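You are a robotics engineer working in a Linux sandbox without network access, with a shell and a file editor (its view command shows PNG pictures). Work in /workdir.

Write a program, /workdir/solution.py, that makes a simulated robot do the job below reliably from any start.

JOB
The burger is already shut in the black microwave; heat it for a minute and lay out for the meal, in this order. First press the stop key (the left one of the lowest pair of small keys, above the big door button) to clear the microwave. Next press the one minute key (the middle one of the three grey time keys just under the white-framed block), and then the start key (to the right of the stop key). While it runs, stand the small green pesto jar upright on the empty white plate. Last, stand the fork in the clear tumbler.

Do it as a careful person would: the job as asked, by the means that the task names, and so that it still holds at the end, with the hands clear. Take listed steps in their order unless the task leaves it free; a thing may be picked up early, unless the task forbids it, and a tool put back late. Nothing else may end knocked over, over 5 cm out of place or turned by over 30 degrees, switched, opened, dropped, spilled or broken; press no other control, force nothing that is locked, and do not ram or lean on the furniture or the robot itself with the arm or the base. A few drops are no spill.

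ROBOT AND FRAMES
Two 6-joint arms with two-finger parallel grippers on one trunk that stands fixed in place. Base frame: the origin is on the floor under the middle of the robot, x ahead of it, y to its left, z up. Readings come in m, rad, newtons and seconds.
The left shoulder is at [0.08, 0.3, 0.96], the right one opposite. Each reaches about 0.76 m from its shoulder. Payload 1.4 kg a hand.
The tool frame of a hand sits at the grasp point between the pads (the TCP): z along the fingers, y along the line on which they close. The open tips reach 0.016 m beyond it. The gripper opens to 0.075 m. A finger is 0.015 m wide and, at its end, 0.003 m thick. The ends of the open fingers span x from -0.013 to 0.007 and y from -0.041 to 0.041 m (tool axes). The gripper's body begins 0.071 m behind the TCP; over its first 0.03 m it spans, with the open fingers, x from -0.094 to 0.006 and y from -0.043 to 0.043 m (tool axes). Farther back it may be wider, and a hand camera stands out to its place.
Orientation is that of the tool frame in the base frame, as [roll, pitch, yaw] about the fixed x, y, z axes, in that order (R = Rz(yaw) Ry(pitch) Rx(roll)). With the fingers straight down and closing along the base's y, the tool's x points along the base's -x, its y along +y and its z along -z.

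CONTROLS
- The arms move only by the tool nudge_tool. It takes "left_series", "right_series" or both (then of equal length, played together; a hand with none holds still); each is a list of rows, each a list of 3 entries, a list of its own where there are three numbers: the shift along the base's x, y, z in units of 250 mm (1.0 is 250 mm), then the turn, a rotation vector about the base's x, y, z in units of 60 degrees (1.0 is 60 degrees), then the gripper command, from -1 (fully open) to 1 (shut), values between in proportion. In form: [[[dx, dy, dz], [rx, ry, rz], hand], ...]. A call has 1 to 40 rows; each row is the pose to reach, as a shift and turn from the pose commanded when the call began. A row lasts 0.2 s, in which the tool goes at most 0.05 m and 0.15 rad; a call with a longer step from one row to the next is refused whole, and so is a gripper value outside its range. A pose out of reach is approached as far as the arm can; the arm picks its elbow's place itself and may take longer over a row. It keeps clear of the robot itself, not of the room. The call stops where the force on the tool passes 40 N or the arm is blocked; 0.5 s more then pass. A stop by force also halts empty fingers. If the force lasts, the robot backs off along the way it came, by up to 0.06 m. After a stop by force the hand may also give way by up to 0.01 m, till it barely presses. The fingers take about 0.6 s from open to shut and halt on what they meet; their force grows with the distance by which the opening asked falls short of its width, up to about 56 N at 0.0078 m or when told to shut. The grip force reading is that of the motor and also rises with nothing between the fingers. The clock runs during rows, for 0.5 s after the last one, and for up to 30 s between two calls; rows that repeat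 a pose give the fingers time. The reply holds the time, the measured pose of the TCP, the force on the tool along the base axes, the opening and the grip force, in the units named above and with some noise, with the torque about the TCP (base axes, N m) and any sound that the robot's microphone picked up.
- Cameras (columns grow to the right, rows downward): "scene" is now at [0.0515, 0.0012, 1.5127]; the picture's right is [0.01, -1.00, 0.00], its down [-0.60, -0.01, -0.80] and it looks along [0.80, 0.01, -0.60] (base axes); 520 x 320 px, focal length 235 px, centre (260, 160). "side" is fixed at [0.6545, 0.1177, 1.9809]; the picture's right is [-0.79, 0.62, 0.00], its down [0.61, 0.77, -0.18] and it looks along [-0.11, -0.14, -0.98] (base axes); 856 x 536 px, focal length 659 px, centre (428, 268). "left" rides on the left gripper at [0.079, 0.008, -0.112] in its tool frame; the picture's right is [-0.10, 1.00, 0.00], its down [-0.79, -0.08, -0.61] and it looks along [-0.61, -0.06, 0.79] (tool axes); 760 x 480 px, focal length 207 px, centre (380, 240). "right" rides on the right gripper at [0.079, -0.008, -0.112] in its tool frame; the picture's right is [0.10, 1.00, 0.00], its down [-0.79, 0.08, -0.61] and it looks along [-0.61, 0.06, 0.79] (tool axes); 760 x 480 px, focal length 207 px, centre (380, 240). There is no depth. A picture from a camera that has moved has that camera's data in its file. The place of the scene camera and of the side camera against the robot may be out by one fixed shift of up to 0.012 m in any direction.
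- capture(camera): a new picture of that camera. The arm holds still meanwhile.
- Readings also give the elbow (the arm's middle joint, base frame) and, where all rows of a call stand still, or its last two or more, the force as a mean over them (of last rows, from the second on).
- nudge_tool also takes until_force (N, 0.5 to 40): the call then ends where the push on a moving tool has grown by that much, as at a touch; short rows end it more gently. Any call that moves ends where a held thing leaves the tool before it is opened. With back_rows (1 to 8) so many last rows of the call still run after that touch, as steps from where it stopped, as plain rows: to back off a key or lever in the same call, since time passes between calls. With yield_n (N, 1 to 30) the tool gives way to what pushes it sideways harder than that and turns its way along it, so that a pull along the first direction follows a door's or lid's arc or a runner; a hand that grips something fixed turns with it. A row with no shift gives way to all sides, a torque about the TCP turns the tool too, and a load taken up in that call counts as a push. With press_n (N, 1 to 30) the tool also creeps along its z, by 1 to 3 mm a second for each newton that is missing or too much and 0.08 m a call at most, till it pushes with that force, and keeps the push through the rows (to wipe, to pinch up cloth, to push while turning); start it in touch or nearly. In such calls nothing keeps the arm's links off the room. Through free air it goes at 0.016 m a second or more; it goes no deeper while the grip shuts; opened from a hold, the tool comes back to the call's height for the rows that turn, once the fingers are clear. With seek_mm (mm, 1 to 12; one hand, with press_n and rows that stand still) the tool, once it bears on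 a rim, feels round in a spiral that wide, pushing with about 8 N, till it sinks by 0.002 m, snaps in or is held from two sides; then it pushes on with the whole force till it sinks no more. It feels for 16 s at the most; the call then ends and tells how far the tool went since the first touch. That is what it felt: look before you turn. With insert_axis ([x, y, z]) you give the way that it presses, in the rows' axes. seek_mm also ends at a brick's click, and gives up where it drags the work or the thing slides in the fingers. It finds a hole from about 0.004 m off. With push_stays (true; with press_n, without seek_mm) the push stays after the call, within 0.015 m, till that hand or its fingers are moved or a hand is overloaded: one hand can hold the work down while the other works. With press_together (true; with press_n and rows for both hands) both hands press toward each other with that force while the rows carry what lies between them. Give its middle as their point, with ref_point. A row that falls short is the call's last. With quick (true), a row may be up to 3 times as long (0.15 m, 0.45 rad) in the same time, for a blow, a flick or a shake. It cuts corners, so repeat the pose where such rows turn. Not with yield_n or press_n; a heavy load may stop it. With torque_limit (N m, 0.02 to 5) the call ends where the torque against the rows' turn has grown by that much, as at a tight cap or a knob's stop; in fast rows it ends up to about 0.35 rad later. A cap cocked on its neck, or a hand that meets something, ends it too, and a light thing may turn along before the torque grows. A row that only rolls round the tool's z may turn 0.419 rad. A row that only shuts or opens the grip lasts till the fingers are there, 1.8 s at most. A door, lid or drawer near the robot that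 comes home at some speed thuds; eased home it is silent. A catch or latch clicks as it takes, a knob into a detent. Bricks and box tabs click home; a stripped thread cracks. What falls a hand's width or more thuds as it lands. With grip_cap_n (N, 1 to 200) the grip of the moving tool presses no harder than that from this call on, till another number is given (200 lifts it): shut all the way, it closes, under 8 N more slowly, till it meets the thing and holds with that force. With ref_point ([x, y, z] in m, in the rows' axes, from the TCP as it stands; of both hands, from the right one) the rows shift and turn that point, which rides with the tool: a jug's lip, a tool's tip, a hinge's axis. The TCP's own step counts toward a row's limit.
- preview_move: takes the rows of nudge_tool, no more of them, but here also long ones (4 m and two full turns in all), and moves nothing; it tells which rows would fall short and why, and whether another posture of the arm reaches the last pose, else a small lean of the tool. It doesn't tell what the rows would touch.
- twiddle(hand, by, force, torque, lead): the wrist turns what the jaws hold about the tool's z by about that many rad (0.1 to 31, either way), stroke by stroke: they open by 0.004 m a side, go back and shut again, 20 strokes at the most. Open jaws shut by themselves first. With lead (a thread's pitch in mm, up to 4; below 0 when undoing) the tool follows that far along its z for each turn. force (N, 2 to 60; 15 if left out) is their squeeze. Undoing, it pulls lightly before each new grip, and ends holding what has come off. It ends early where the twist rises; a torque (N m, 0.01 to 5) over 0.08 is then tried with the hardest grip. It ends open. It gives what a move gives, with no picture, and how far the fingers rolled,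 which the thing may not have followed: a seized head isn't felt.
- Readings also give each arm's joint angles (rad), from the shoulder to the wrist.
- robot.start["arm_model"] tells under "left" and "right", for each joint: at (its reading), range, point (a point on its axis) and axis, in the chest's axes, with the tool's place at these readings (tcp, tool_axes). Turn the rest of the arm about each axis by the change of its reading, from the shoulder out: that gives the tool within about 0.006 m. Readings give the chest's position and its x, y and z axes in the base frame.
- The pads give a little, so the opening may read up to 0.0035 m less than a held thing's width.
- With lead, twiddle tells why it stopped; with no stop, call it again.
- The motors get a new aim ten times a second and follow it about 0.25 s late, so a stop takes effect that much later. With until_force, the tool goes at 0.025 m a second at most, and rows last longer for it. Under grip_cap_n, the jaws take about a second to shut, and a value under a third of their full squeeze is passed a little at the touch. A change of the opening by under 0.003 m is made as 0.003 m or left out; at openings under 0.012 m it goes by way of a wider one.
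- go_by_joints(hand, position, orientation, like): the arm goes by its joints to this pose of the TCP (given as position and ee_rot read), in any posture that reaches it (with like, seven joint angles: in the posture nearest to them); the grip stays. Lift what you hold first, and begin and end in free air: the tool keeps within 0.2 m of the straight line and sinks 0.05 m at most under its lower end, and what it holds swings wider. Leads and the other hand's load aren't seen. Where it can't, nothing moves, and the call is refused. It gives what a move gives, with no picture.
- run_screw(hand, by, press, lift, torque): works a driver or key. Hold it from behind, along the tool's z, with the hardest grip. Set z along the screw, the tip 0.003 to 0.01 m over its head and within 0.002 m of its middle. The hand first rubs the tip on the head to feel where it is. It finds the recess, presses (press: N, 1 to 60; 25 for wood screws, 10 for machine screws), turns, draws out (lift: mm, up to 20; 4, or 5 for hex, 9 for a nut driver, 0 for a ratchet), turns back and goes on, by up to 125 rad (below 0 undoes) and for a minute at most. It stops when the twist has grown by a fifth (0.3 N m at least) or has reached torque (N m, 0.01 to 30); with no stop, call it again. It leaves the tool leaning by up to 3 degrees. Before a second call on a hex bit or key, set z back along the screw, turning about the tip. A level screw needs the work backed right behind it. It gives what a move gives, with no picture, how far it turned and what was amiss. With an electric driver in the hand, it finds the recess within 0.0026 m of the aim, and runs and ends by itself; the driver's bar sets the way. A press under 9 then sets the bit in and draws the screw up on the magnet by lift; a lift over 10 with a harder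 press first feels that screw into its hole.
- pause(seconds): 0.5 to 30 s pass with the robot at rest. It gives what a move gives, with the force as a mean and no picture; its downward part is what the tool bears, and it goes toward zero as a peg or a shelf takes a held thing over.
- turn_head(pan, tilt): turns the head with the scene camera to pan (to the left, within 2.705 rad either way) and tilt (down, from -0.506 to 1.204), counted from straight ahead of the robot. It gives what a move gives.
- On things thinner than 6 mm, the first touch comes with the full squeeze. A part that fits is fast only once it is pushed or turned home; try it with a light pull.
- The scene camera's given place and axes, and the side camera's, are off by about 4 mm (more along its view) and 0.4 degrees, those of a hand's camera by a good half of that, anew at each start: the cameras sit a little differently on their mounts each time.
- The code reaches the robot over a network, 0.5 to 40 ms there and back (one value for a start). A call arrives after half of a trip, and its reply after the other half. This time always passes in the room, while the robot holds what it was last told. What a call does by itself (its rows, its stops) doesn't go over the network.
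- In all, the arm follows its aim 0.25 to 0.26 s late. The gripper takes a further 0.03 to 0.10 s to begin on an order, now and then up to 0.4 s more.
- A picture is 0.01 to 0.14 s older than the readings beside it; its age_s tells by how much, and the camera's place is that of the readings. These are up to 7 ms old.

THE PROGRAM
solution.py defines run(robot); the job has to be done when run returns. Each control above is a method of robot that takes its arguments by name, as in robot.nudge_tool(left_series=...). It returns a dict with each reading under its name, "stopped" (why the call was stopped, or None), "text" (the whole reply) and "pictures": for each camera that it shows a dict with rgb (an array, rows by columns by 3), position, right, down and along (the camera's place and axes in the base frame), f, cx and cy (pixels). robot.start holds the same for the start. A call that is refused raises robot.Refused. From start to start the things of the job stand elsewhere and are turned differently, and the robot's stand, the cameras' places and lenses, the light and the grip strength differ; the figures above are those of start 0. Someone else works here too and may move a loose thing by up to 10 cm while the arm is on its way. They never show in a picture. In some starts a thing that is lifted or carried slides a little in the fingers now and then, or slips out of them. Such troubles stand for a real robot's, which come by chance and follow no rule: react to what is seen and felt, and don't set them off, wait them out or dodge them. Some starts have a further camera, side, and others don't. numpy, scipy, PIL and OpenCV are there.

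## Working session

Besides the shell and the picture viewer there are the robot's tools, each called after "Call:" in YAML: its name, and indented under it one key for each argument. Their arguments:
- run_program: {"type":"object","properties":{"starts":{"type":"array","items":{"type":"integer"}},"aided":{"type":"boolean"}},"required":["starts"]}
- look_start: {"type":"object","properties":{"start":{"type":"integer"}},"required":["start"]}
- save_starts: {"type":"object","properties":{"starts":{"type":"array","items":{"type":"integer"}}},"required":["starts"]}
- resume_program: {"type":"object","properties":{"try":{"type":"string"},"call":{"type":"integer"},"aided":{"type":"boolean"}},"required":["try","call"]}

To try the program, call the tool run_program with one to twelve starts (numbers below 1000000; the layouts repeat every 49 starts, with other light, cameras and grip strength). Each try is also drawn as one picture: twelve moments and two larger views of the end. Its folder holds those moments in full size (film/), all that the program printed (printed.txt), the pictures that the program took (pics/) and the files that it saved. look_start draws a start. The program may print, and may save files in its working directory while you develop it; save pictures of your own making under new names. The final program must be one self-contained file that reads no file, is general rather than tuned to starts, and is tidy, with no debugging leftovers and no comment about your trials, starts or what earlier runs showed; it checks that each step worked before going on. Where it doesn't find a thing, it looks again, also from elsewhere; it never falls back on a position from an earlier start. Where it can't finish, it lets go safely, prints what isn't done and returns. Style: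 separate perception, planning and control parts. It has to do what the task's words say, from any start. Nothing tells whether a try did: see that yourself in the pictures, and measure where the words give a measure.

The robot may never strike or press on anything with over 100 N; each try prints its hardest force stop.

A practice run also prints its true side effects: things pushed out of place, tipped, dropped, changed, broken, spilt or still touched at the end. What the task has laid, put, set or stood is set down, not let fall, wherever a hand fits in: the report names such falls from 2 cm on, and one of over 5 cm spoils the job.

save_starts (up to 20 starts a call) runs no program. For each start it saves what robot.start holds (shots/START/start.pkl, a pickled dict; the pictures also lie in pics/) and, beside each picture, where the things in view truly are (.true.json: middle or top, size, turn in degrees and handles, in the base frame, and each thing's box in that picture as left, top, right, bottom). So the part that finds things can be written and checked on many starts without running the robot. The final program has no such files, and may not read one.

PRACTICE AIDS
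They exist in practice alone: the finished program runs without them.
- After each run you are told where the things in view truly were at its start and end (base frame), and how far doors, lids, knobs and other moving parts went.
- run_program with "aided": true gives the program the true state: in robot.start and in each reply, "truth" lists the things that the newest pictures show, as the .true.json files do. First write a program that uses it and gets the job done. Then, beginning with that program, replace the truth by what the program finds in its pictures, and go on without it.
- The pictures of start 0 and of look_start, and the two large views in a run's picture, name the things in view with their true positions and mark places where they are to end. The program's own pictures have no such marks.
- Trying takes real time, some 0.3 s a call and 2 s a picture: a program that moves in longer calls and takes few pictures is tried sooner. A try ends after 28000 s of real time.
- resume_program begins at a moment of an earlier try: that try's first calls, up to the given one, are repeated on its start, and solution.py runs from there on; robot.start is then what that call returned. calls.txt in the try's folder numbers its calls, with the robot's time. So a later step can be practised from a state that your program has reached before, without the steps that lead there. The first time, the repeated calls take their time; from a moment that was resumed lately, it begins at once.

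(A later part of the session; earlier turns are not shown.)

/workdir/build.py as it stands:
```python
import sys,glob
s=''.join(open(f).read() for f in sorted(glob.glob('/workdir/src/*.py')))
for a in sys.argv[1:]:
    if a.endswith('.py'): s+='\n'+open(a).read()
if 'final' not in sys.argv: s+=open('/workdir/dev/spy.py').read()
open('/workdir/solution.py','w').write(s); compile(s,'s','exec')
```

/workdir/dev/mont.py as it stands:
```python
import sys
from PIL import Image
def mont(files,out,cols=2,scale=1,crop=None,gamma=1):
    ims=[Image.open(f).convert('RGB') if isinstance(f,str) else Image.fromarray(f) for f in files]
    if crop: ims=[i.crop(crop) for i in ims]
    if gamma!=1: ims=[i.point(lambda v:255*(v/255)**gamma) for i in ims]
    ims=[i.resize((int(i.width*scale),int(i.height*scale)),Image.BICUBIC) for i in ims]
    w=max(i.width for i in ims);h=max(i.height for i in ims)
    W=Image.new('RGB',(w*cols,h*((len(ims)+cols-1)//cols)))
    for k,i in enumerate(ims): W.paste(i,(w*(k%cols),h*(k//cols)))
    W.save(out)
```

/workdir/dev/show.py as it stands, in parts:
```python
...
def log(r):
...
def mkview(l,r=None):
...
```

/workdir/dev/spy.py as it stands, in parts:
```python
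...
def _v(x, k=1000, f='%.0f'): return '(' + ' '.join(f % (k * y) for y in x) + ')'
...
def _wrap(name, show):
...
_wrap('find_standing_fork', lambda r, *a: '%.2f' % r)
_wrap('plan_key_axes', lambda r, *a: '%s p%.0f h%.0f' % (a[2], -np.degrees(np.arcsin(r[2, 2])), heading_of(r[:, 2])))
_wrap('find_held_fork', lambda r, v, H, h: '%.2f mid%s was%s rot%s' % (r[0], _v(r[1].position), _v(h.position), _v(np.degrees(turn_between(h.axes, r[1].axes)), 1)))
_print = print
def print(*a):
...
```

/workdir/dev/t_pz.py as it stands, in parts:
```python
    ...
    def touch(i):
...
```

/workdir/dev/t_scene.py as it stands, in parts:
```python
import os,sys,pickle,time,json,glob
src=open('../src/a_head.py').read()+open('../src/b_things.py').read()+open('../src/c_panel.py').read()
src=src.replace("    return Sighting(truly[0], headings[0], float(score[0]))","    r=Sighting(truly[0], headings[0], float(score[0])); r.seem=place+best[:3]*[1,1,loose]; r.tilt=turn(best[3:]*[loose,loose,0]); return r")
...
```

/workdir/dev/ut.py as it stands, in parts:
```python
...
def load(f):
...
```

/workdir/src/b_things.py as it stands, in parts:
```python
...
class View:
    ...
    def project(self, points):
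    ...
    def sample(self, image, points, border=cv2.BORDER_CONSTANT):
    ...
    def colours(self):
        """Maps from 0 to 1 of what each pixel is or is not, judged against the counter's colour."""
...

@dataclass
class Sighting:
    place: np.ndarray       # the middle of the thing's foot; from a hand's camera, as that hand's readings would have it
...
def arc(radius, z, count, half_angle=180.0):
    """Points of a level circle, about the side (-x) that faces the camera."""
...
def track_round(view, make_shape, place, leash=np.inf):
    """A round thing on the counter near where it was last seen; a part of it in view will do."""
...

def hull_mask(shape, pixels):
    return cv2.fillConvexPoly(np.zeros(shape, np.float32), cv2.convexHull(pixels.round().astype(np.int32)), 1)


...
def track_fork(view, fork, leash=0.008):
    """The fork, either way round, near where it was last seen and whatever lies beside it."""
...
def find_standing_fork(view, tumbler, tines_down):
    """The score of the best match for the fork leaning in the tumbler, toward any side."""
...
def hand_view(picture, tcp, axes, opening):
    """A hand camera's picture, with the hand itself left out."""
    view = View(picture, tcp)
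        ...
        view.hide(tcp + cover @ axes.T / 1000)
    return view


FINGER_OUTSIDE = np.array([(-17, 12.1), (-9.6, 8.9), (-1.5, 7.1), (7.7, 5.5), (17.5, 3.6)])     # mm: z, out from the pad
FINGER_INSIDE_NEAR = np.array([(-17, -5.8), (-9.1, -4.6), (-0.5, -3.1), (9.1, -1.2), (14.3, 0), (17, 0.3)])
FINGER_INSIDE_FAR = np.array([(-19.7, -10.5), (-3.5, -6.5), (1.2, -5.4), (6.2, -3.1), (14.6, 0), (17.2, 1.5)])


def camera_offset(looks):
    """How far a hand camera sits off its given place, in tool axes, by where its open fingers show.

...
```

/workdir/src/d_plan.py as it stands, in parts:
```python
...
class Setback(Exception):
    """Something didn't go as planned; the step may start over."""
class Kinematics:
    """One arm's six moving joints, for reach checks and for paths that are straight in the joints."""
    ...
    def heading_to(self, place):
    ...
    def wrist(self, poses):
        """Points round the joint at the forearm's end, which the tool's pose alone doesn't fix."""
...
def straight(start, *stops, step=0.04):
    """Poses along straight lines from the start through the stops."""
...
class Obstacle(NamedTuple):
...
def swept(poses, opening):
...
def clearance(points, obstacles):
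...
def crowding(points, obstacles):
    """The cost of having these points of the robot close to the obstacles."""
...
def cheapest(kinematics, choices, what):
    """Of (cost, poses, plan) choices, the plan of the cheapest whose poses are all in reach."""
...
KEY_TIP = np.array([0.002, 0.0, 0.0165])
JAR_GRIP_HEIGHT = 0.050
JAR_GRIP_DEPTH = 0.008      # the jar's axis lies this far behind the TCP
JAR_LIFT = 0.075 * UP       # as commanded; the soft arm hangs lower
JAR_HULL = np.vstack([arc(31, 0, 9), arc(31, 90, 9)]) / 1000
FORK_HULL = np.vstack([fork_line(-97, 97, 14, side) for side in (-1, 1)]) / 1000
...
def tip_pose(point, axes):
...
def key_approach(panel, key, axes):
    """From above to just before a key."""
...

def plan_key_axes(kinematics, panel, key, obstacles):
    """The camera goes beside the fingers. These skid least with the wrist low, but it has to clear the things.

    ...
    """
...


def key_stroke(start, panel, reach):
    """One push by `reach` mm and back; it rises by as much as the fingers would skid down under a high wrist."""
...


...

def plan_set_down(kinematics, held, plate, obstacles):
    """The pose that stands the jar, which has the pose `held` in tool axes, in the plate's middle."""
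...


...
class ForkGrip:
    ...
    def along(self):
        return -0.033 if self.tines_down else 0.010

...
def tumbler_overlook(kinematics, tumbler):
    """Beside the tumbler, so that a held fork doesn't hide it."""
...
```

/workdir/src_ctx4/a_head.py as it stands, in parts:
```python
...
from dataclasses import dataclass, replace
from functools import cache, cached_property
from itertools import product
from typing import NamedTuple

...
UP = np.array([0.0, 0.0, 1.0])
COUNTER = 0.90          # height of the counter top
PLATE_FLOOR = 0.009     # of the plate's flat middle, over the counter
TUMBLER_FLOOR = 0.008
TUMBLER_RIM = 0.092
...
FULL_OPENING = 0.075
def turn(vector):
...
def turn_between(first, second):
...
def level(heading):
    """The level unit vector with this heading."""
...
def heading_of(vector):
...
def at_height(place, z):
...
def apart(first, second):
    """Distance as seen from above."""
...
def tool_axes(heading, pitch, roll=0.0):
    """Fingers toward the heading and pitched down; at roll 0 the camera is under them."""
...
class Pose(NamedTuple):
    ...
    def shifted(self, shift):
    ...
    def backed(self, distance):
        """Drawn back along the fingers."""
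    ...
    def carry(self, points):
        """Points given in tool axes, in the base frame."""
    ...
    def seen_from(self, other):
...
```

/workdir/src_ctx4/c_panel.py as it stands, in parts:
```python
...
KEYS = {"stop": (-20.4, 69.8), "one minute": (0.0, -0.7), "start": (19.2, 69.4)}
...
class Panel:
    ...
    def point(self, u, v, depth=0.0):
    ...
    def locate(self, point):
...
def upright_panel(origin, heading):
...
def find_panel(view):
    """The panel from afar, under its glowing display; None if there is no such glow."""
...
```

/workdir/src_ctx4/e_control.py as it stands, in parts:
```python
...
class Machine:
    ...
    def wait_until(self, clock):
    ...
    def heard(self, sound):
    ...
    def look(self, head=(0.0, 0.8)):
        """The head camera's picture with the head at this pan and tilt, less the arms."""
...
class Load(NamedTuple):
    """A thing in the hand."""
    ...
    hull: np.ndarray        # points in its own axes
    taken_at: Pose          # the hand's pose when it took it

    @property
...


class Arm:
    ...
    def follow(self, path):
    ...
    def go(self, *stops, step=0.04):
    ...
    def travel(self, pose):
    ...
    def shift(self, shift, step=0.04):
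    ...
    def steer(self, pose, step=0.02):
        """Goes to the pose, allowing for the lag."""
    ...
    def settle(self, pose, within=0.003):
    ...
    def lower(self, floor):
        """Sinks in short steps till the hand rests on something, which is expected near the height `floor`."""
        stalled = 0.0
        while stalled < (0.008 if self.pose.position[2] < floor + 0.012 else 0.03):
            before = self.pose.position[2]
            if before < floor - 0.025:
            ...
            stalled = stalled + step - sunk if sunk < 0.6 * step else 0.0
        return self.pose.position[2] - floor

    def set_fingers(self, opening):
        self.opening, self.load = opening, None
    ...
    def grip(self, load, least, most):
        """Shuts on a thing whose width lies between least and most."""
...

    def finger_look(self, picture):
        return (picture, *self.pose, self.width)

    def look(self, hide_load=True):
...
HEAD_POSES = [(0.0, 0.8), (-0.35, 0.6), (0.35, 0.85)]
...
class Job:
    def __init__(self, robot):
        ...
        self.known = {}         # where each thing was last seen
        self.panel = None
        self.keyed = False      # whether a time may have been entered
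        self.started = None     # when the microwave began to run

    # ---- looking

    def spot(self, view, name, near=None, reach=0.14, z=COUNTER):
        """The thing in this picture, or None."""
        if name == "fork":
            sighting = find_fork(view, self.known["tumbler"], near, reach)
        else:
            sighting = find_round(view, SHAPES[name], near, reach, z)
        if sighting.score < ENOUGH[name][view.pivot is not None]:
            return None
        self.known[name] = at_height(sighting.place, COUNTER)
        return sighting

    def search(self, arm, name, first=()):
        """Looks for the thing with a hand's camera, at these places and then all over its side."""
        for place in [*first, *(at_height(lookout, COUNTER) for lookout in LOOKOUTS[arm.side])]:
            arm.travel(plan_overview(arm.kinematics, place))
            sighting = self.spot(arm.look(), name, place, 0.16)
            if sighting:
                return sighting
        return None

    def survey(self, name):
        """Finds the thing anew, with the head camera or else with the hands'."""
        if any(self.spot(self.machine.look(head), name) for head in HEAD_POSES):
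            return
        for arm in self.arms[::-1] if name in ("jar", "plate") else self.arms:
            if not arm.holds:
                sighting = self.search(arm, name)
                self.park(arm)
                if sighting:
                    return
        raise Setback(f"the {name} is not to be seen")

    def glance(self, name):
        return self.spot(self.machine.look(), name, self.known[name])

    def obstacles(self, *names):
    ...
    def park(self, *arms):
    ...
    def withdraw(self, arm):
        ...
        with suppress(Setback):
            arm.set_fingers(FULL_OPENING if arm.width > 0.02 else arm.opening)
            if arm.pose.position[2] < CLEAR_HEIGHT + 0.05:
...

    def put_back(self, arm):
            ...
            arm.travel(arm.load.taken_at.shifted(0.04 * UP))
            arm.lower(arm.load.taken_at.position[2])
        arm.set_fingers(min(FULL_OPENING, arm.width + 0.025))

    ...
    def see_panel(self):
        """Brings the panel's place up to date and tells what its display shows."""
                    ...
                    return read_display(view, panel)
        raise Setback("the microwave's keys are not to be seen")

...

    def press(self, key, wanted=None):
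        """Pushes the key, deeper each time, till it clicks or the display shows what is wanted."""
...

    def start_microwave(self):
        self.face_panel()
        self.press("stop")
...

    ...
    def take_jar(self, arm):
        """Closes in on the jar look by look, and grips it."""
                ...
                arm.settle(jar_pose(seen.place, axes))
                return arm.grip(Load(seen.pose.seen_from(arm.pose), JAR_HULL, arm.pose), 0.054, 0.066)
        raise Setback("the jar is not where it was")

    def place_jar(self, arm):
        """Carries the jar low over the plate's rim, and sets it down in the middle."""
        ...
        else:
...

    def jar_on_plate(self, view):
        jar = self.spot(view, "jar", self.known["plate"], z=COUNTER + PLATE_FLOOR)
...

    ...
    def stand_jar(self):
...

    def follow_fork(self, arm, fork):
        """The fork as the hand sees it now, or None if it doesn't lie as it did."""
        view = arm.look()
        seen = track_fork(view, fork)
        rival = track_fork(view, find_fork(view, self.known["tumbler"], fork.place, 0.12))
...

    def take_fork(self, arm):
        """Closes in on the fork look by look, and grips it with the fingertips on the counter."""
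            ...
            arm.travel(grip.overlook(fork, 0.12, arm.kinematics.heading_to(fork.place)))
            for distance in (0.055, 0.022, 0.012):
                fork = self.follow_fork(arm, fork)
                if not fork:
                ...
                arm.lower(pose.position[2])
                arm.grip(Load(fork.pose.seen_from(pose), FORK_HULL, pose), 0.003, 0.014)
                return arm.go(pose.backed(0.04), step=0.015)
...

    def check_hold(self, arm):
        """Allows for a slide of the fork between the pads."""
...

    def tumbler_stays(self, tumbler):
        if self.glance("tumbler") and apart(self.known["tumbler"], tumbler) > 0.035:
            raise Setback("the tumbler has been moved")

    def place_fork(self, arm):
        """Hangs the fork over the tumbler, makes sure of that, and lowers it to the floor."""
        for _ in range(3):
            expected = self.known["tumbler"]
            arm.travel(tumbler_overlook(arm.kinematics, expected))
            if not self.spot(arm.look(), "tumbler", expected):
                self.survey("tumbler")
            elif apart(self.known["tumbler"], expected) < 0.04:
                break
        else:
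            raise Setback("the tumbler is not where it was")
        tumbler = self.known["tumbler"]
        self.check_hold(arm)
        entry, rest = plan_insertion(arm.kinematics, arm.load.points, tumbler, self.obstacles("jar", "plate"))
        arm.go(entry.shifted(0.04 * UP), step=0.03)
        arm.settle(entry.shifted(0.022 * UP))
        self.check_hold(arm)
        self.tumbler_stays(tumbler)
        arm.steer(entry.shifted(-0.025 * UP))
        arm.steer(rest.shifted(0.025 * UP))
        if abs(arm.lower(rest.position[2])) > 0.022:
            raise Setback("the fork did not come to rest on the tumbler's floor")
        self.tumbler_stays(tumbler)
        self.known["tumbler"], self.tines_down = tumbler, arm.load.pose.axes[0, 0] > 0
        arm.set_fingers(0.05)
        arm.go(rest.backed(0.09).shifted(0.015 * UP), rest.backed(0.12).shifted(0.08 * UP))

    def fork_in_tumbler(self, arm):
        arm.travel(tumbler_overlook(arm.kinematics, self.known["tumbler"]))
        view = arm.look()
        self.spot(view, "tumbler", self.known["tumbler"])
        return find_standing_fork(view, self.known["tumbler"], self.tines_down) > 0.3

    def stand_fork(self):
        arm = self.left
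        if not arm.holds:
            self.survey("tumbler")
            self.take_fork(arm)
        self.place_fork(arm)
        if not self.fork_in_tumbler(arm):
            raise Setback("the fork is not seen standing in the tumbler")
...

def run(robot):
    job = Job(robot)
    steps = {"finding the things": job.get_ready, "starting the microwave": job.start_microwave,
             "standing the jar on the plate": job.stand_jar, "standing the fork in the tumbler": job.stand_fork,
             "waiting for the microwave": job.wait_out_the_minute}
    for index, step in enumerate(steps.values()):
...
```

```bash
cd /workdir; python - <<'E'
def sub(s, old, new):
    assert s.count(old)==1, (s.count(old), old)
    return s.replace(old,new)
def block(s, a, b, new):
    i=s.index(a); j=s.index(b,i+1); return s[:i]+new+s[j:]
p='src/a_head.py'; s=open(p).read()
s=sub(s,'TUMBLER_FLOOR = 0.008','TUMBLER_FLOOR = 0.011')
s=sub(s,'from typing import NamedTuple','from typing import Callable, NamedTuple')
open(p,'w').write(s)

p='src/b_things.py'; s=open(p).read()
s=sub(s,'def hull_mask(','''def bareness(view, place):
    """The share of the counter round this place that shows bare."""
    disc = place + np.vstack([arc(radius, 0, radius // 2) for radius in (10, 25, 40, 55, 70)]) / 1000
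    return view.sample(view.free - view.colours["not_bare"], disc[None]).mean()


def hull_mask(''')
open(p,'w').write(s)

p='src/d_plan.py'; s=open(p).read()
s=block(s,'def plan_key_axes(','def key_stroke(','''def key_sweep(kinematics, panel, key, axes):
    """Points of the hand and the wrist on their way to the key."""
    poses = key_approach(panel, key, axes) + [tip_pose(panel.point(*KEYS[key]), axes)]
    return np.vstack([swept(poses, 0), kinematics.wrist(poses)])


def key_axes(panel, pitch, roll):
    """From the left, and with the camera beside the fingers."""
    return tool_axes(heading_of(panel.axes[2]) - 16, pitch, roll)


def plan_key_axes(kinematics, panel, key, obstacles):
    """Tool axes for a key, and the room they leave. Fingers skid least with the wrist low, but it has to clear the things.

    The panel is truly upright, so its seeming tilt is the error of the hand's readings.
    """
    upright, choices = upright_panel(panel.origin, heading_of(panel.axes[2])), []
    for pitch, roll in product(range(8, 21, 3), (95, 75, 60)):
        room = clearance(key_sweep(kinematics, upright, key, key_axes(panel, pitch, roll)), obstacles)
        axes = panel.axes.T @ upright.axes @ key_axes(panel, pitch, roll)
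        choices.append((pitch - 0.25 * roll - 1200 * min(room, 0.025), [tip_pose(panel.point(*KEYS[key], 10), axes)], (axes, room)))
    return cheapest(kinematics, choices, f"the {key} key")


def plan_spare_spot(kinematics, panel, jar, bareness_at):
    """A bare spot beside the jar where it is out of the wrist's way to the keys."""
    points = np.vstack([key_sweep(kinematics, panel, key, key_axes(panel, 11, 95)) for key in KEYS])
    spots = [jar + (x, y, 0) for x in (0, -0.025, -0.05) for y in np.arange(-0.2, 0.21, 0.02)]
    return min(spots, key=lambda spot: 100 * apart(spot, jar) - 150 * bareness_at(spot) + crowding(points, [Obstacle(spot, 0.04, 0.09)]))


''')
s=block(s,'def plan_set_down(','@dataclass\nclass ForkGrip','''def plan_set_down(kinematics, held, spot, obstacles):
    """The pose that stands the jar, which has the pose `held` in tool axes, on this spot or a little short of it."""
    choices, outward = [], kinematics.heading_to(spot)
    for swerve, short in product((0, -15, 15, -30, 30), (0, 0.006, 0.012, 0.018, 0.025, 0.032)):
        axes = turn(np.radians(outward + swerve - heading_of(held.axes[2])) * UP) @ held.axes.T
        pose = Pose(spot - short * level(outward) - axes @ held.position, axes)
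        poses = [pose, pose.shifted(JAR_LIFT - PLATE_FLOOR * UP), pose.backed(0.08)]
        choices.append((abs(swerve) + 600 * short + crowding(swept(poses, FULL_OPENING), obstacles), poses, pose))
    return cheapest(kinematics, choices, "the jar's place")


''')
s=sub(s,"JAR_GRIP_HEIGHT = 0.050","JAR_GRIP_HEIGHT = 0.047")
s=sub(s,"JAR_LIFT = 0.075 * UP       # as commanded; the soft arm hangs lower","JAR_CARRY = 0.042           # its foot over the counter: clear of the plate's rim, and no long fall\nJAR_LIFT = 0.075 * UP       # as commanded; the soft arm hangs lower")
s=sub(s,"else 0.010","else 0.007")
open(p,'w').write(s)

p='src/e_control.py'; s=open(p).read()
s=sub(s,'''    taken_at: Pose          # the hand's pose when it took it
''','''    finder: Callable        # finds that pose anew in the hand's picture
    taken_at: Pose          # the hand's pose when it took it
    ground: float           # the counter's height there, by this hand's readings
''')
s=sub(s,'''which is expected near the height `floor`."""''','''which is expected near the height `floor`.

        Returns how far the command went on beyond the touch.
        """''')
s=sub(s,'''        return self.pose.position[2] - floor

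''','''        return stalled

    def set_down(self, floor):
        """Lowers the load till it stands, and eases off the push."""
        self.shift(self.lower(floor) * UP, step=0.01)

''')
s=sub(s,'''        return view


# ====''','''        return view

    def check_hold(self):
        """Allows for a slide of the load between the pads."""
        score, pose = self.load.finder(self.look(hide_load=False), self.pose, self.load.pose)
        if score > 0.45 and np.linalg.norm(pose.carry(self.load.hull) - self.load.points, axis=1).max() > 0.01:
            self.load = self.load._replace(pose=pose)


# ====''')
s=sub(s,'''        self.started = None     # when the microwave began to run
''','''        self.started = None     # when the microwave began to run
        self.spare_spot = None  # where the jar waits if it is in the way of the keys
        self.tines_down = None  # how the fork went into the tumbler
''')
s=sub(s,"arm.set_fingers(FULL_OPENING if arm.width > 0.02 else arm.opening)","arm.release()")
s=sub(s,'''    def finger_look(''','''    def release(self):
        """Opens just enough to be free of anything between the fingers."""
        self.set_fingers(min(FULL_OPENING, self.width + 0.025) if self.width > self.opening + 0.002 else self.opening)

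    def finger_look(''')
s=sub(s,'''            arm.lower(arm.load.taken_at.position[2])
        arm.set_fingers(min(FULL_OPENING, arm.width + 0.025))''','''            arm.set_down(arm.load.taken_at.position[2])
        arm.release()''')
s=block(s,'''        raise Setback("the microwave's keys are not''','    def press(','''        self.panel = None
        raise Setback("the microwave's keys are not to be seen")

    def face_panel(self):
        if self.panel is None:
            panels = (find_panel(self.machine.look(head)) for head in HEAD_POSES)
            self.panel = next((panel for panel in panels if panel and panel.score > 0.35), None)
        if self.panel is None:
            raise Setback("the microwave's panel is not to be seen")
        arm = self.right
        arm.opening = 0.0
        heading = arm.kinematics.heading_to(self.panel.origin)
        arm.travel(tip_pose(self.panel.origin - 0.14 * level(heading) + 0.05 * UP, tool_axes(heading - 20, 20, 95)))
        self.see_panel()

    def key_plan(self, key):
        return plan_key_axes(self.right.kinematics, self.panel, key, self.obstacles("jar", "plate"))

    def make_room(self):
        """Faces the keys; if the jar stands in the wrist's way to them, it is put aside first."""
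        arm = self.right
        if not arm.holds:
            self.survey("jar")
            self.face_panel()
            if min(self.key_plan(key)[1] for key in ("stop", "start")) > 0.014:
                return
            self.park(arm)
            self.spare_spot = plan_spare_spot(arm.kinematics, self.panel, self.known["jar"], partial(bareness, self.machine.look()))
            self.take_jar(arm)
        self.carry_jar(arm, self.spare_spot)
        self.set_jar_down(arm, at_height(self.spare_spot, arm.load.ground))
        if not self.spot(arm.look(), "jar", self.spare_spot):
            raise Setback("the jar is not seen standing where it was put aside")
        self.face_panel()

    def push(self, key, depth):
        """Closes in on the key look by look and pushes it once, by `depth` mm; tells whether it clicked."""
        arm = self.right
        arm.go(*key_approach(self.panel, key, self.key_plan(key)[0]))
        for _ in range(8):
            if "leant on" in self.machine.readings["text"] or np.linalg.norm(arm.lag) > 0.045:
                raise Setback("the arm is held up on its way to the keys")
            self.see_panel()
            tip = self.panel.locate(arm.pose.carry(KEY_TIP))
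            miss, gap = np.subtract(KEYS[key], tip[:2]) - (0, 1.2), -tip[2]
            if gap < 4.5:
                break
            arm.shift(np.r_[miss * (0.9 if gap > 8 else 0.5), 0.5 * gap] @ self.panel.axes / 1000, step=0.01)
        on_target = gap < 4.5 and (np.abs(miss) < (4.5, 3.5)).all()
        arm.follow(key_stroke(arm.aim, self.panel, gap + depth) if on_target else [arm.aim.backed(0.025)])
        return self.machine.heard("click")

''')
s=sub(s,'''    def start_microwave(self):
        self.face_panel()''','''    def start_microwave(self):
        self.make_room()''')
s=sub(s,"return arm.grip(Load(seen.pose.seen_from(arm.pose), JAR_HULL, arm.pose), 0.054, 0.066)","load = Load(seen.pose.seen_from(arm.pose), JAR_HULL, find_held_jar, arm.pose, seen.place[2])\n                return arm.grip(load, 0.054, 0.066)")
s=block(s,'    def place_jar(','    def jar_on_plate(','''    def carry_jar(self, arm, place):
        """Brings the jar low over the place; in short stretches, so that it drags nothing far if it slides down."""
        above = at_height(place, arm.load.ground + JAR_CARRY)
        for _ in range(16):
            arm.check_hold()
            here, foot = Pose(arm.pose.position, arm.aim.axes), arm.pose.carry(arm.load.pose.position)
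            if foot[2] < above[2] - 0.014:
                arm.steer(here.shifted((above[2] - foot[2]) * UP), step=0.015)
                continue
            pose = plan_set_down(arm.kinematics, arm.load.pose, at_height(place, arm.load.ground), self.obstacles("tumbler"))
            way = straight(here, pose.shifted(JAR_CARRY * UP), step=0.06)
            if len(way) == 1 and apart(here.position, pose.position) < 0.015:
                return
            arm.steer(way[0], step=0.025)
        raise Setback("the jar does not come along")

    def set_jar_down(self, arm, spot):
        pose = plan_set_down(arm.kinematics, arm.load.pose, spot, self.obstacles("tumbler"))
        arm.steer(pose.shifted(0.016 * UP))
        arm.set_down(pose.position[2])
        arm.release()
        arm.go(pose.backed(0.08), pose.backed(0.12).shifted(0.06 * UP))

    def place_jar(self, arm):
        """Carries the jar over the plate, makes sure of that, and sets it down in the middle."""
        for _ in range(3):
            if not self.glance("plate"):
                self.spot(arm.look(), "plate", self.known["plate"])
            self.carry_jar(arm, self.known["plate"])
            plate = track_round(arm.look(), plate_shape, self.known["plate"])
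            if plate.score > 0.6 and apart(plate.place, self.known["plate"]) < 0.04:
                self.known["plate"] = at_height(plate.place, COUNTER)
                return self.set_jar_down(arm, plate.place + PLATE_FLOOR * UP)
        raise Setback("the plate is not where it was")

''')
s=sub(s,'def follow_fork(self, arm, fork):','def follow_fork(self, arm, fork, leash):')
s=sub(s,'seen = track_fork(view, fork)','seen = track_fork(view, fork, leash)')
s=sub(s,'''            for distance in (0.055, 0.022, 0.012):
                fork = self.follow_fork(arm, fork)''','''            for leash, distance in ((0.01, 0.055), (0.006, 0.022), (0.002, 0.012)):
                fork = self.follow_fork(arm, fork, leash)''')
s=sub(s,"arm.grip(Load(fork.pose.seen_from(pose), FORK_HULL, pose), 0.003, 0.014)","arm.grip(Load(fork.pose.seen_from(pose), FORK_HULL, find_held_fork, pose, COUNTER), 0.003, 0.02)")
s=block(s,'    def check_hold(self, arm):','    def tumbler_stays(','''    def check_fork(self, arm):
        """A fork that has swung in the fingers can't be aimed; it is laid down, to be taken anew."""
        before = arm.load.pose
        arm.check_hold()
        if np.linalg.norm(turn_between(before.axes, arm.load.pose.axes)) > 0.2:
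            self.put_back(arm)
            raise Setback("the fork has swung in the fingers")

''')
s=block(s,'    def place_fork(','\n\ndef run(','''    def place_fork(self, arm):
        """Hangs the fork over the tumbler, makes sure of that, and lowers it to the floor."""
        for _ in range(3):
            expected = self.known["tumbler"]
            arm.travel(tumbler_overlook(arm.kinematics, expected))
            self.check_fork(arm)
            tumbler = self.spot(arm.look(), "tumbler", expected)
            if not tumbler:
                self.survey("tumbler")
            elif apart(tumbler.place, expected) < 0.04:
                break
        else:
            raise Setback("the tumbler is not where it was")
        plan = partial(plan_insertion, arm.kinematics, tumbler=tumbler.place, obstacles=self.obstacles("jar", "plate"))
        arm.go(plan(arm.load.points)[0].shifted(0.04 * UP), step=0.03)
        self.check_fork(arm)
        entry, rest = plan(arm.load.points)
        arm.settle(entry.shifted(0.022 * UP))
        self.tumbler_stays(tumbler.place)
        arm.steer(entry.shifted(-0.025 * UP))
        arm.steer(rest.shifted(0.025 * UP))
        arm.set_down(rest.position[2])
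        if abs(arm.pose.position[2] - rest.position[2]) > 0.022:
            raise Setback("the fork did not come to rest on the tumbler's floor")
        self.tumbler_stays(tumbler.place)
        self.tines_down = arm.load.pose.axes[0, 0] > 0
        arm.set_fingers(0.05)
        arm.go(rest.backed(0.09).shifted(0.015 * UP), rest.backed(0.12).shifted(0.08 * UP))

    def fork_in_tumbler(self, arm):
        for distance in (0, 0.05):
            arm.travel(tumbler_overlook(arm.kinematics, self.known["tumbler"]).backed(distance))
            view = arm.look()
            tumbler = self.spot(view, "tumbler", self.known["tumbler"])
            if find_standing_fork(view, tumbler.place if tumbler else self.known["tumbler"], self.tines_down) > 0.6:
                return True
        return False

    def stand_fork(self):
        arm = self.left
        if not arm.holds:
            self.survey("tumbler")
            self.take_fork(arm)
        self.place_fork(arm)
        if not self.fork_in_tumbler(arm):
            raise Setback("the fork is not seen standing in the tumbler")
        self.park(arm)

    def finish(self):
        """Waits out the minute, and brings the jar back if it is then seen off the plate."""
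        self.machine.wait_until(self.started + 60)
        view = self.machine.look()
        if not self.jar_on_plate(view) and self.spot(view, "jar") and apart(self.known["jar"], self.known["plate"]) > 0.07:
            self.stand_jar()
''')
s=sub(s,'''        if self.glance("tumbler") and apart(self.known["tumbler"], tumbler) > 0.035:
            raise Setback("the tumbler has been moved")''','''        if self.glance("tumbler") and apart(self.known["tumbler"], tumbler) > 0.035:
            raise Setback("the tumbler has been moved")
        self.known["tumbler"] = at_height(tumbler, COUNTER)''')
s=sub(s,'job.wait_out_the_minute','job.finish')
open(p,'w').write(s)
p='src/a_head.py'; s=open(p).read()
s=sub(s,'cache, cached_property','cache, cached_property, partial'); open(p,'w').write(s)
p='dev/spy.py'; s=open(p).read()
s=sub(s,"""_wrap('plan_key_axes', lambda r, *a: '%s p%.0f h%.0f' % (a[2], -np.degrees(np.arcsin(r[2, 2])), heading_of(r[:, 2])))""",
"""_wrap('plan_key_axes', lambda r, *a: '%s %s room %.0f' % (a[2], _v(Rotation.from_matrix(r[0]).as_euler('ZYZ', degrees=True) - [0, 90, 0], 1), 1000 * r[1]))
_wrap('plan_spare_spot', lambda r, *a: '%s bare %.2f' % (_v(r), a[3](r)))
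_wrap('find_held_jar', lambda r, v, H, h: '%.2f by%s rot%s' % (r[0], _v(r[1].seen_from(h).position), _v(np.degrees(turn_between(h.axes, r[1].axes)), 1)))""")
s=sub(s,"""'%.2f mid%s was%s rot%s' % (r[0], _v(r[1].position), _v(h.position), _v(np""","""'%.2f by%s rot%s' % (r[0], _v(r[1].position - h.position), _v(np""")
open(p,'w').write(s)
E
cat > dev/t_spare.py <<'E'
from show import *
for r in ('13:134','13:131','13:110','13:145','13:124','13:98','13:99'):
    L=log(r); l=next(l for l in L if l['cam']=='scene'); v=mkview(l); T=L[-1]['truth']
    d=pickle.load(open('/workdir/shots/%d/start.pkl'%(int(r[3:])%49),'rb')); K=Kinematics(d,'right')
    pan=find_panel(v); pan=upright_panel(pan.origin,-16); jar=at_height(l['truth']['green pesto jar']['centre'],.9)
    s=plan_spare_spot(K,pan,jar,partial(bareness,v)); print(r,pan.origin.round(2),jar.round(2),s.round(2),'%.2f'%bareness(v,s),[round(1000*plan_key_axes(K,pan,k,[Obstacle(s,.03,.09)])[1]) for k in KEYS])
E
cd dev; OMP_NUM_THREADS=1 python t_spare.py; cd ..; python build.py
```

```text
13:134 [ 0.81 -0.31  1.05] [ 0.59 -0.26  0.9 ] [ 0.54 -0.39  0.9 ] 0.88 [70, 80, 38]
13:131 [ 0.78 -0.43  1.04] [ 0.55 -0.36  0.9 ] [ 0.5  -0.48  0.9 ] 0.89 [60, 73, 28]
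13:110 [ 0.81 -0.31  1.05] [ 0.59 -0.25  0.9 ] [ 0.54 -0.39  0.9 ] 0.88 [66, 78, 35]
13:145 [ 0.81 -0.32  1.04] [ 0.58 -0.22  0.9 ] [ 0.53 -0.38  0.9 ] 0.95 [61, 77, 29]
13:124 [ 0.81 -0.32  1.04] [ 0.58 -0.24  0.9 ] [ 0.53 -0.38  0.9 ] 0.92 [63, 78, 31]
13:98 [ 0.8  -0.33  1.04] [ 0.57 -0.17  0.9 ] [ 0.52 -0.13  0.9 ] 0.51 [43, 85, 73]
13:99 [ 0.81 -0.32  1.05] [ 0.5  -0.19  0.9 ] [ 0.46 -0.37  0.9 ] 0.94 [67, 80, 37]
```

```bash
cd /workdir/dev; cat > t_b.py <<'E'
from show import *
ims=[]
for r in ('13:98','13:134'):
    l=next(l for l in log(r) if l['cam']=='scene'); v=mkview(l); b=v.free-v.colours['not_bare']
    im=(255*(v.rgb/255)**.7).astype(np.uint8); m=np.dstack([(255*b).astype(np.uint8)]*3)
    for x in (im,m):
        q=v.project(np.array([.53,-.38,.9])); cv2.circle(x,tuple(q.round().astype(int)),3,(255,0,0),-1)
        ims.append(x[60:260,220:460])
cv2.imwrite('/workdir/m1.png',np.hstack(ims)[...,::-1])
E
OMP_NUM_THREADS=1 python t_b.py
```

```text
(no output)
```

View /workdir/m1.png

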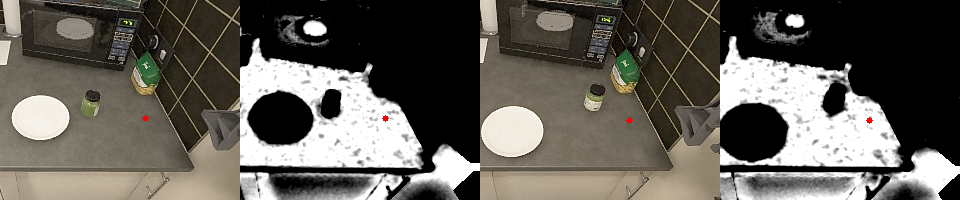

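```bash
cd /workdir; python - <<'E'
p='src/d_plan.py'; s=open(p).read()
s=s.replace("for x in (0, -0.025, -0.05) for y in np.arange(-0.2, 0.21, 0.02)]","for x in (0, -0.03, -0.06) for y in np.arange(-0.24, 0.25, 0.02)]")
s=s.replace("100 * apart(spot, jar) - 150 * bareness_at(spot) + crowding","100 * apart(spot, jar) - 400 * min(bareness_at(spot), 0.85) + crowding")
open(p,'w').write(s)
E
cd dev; OMP_NUM_THREADS=1 python t_spare.py; cd ..; python build.py
cat > dev/sum.sh <<'E'
#!/bin/bash
# sum.sh run -> one-line-ish summary per start
for d in $(printf "/workdir/runs/%03d_start*" $1); do f=$d/log.txt; s=${d##*start}
echo "== $s(L$((s%49))) t$(grep -E '^[0-9]' $f | tail -1 | cut -d' ' -f1) push$(grep -c 'push R' $f) keys:$(grep plan_key_axes $f | sed -E 's/.*plan_key_axes //; s/one minute/m/; s/ \(-?[0-9]+ /(/; s/ room //' | tail -3 | tr '\n' ' ') $(grep plan_spare $f | sed 's/.*spot/spare/') $(grep plan_fork_grip $f | sed -E 's/.*ForkGrip//; s/tines_down=//; s/tilt=//; s/lean=//' | tr -d '\n ') stand$(grep find_standing $f | sed 's/.*fork//' | tr -d '\n')"
grep -E 'PRINT [^D]|EXC|leant|stopped in|left the tool' $f | sed -E 's/ d\(.*lag[-0-9]*//; s/; the commanded.*//' | cut -c1-150 | head -${2:-5}
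done
E
chmod +x dev/sum.sh
```

```text
13:134 [ 0.81 -0.31  1.05] [ 0.59 -0.26  0.9 ] [ 0.56 -0.39  0.9 ] 0.87 [68, 68, 39]
13:131 [ 0.78 -0.43  1.04] [ 0.55 -0.36  0.9 ] [ 0.49 -0.48  0.9 ] 0.89 [62, 76, 30]
13:110 [ 0.81 -0.31  1.05] [ 0.59 -0.25  0.9 ] [ 0.56 -0.39  0.9 ] 0.88 [64, 65, 34]
13:145 [ 0.81 -0.32  1.04] [ 0.58 -0.22  0.9 ] [ 0.52 -0.38  0.9 ] 0.95 [63, 79, 32]
13:124 [ 0.81 -0.32  1.04] [ 0.58 -0.24  0.9 ] [ 0.52 -0.38  0.9 ] 0.92 [65, 79, 33]
13:98 [ 0.8  -0.33  1.04] [ 0.57 -0.17  0.9 ] [ 0.51 -0.39  0.9 ] 0.92 [64, 79, 33]
13:99 [ 0.81 -0.32  1.05] [ 0.5  -0.19  0.9 ] [ 0.44 -0.37  0.9 ] 0.92 [72, 84, 43]
```

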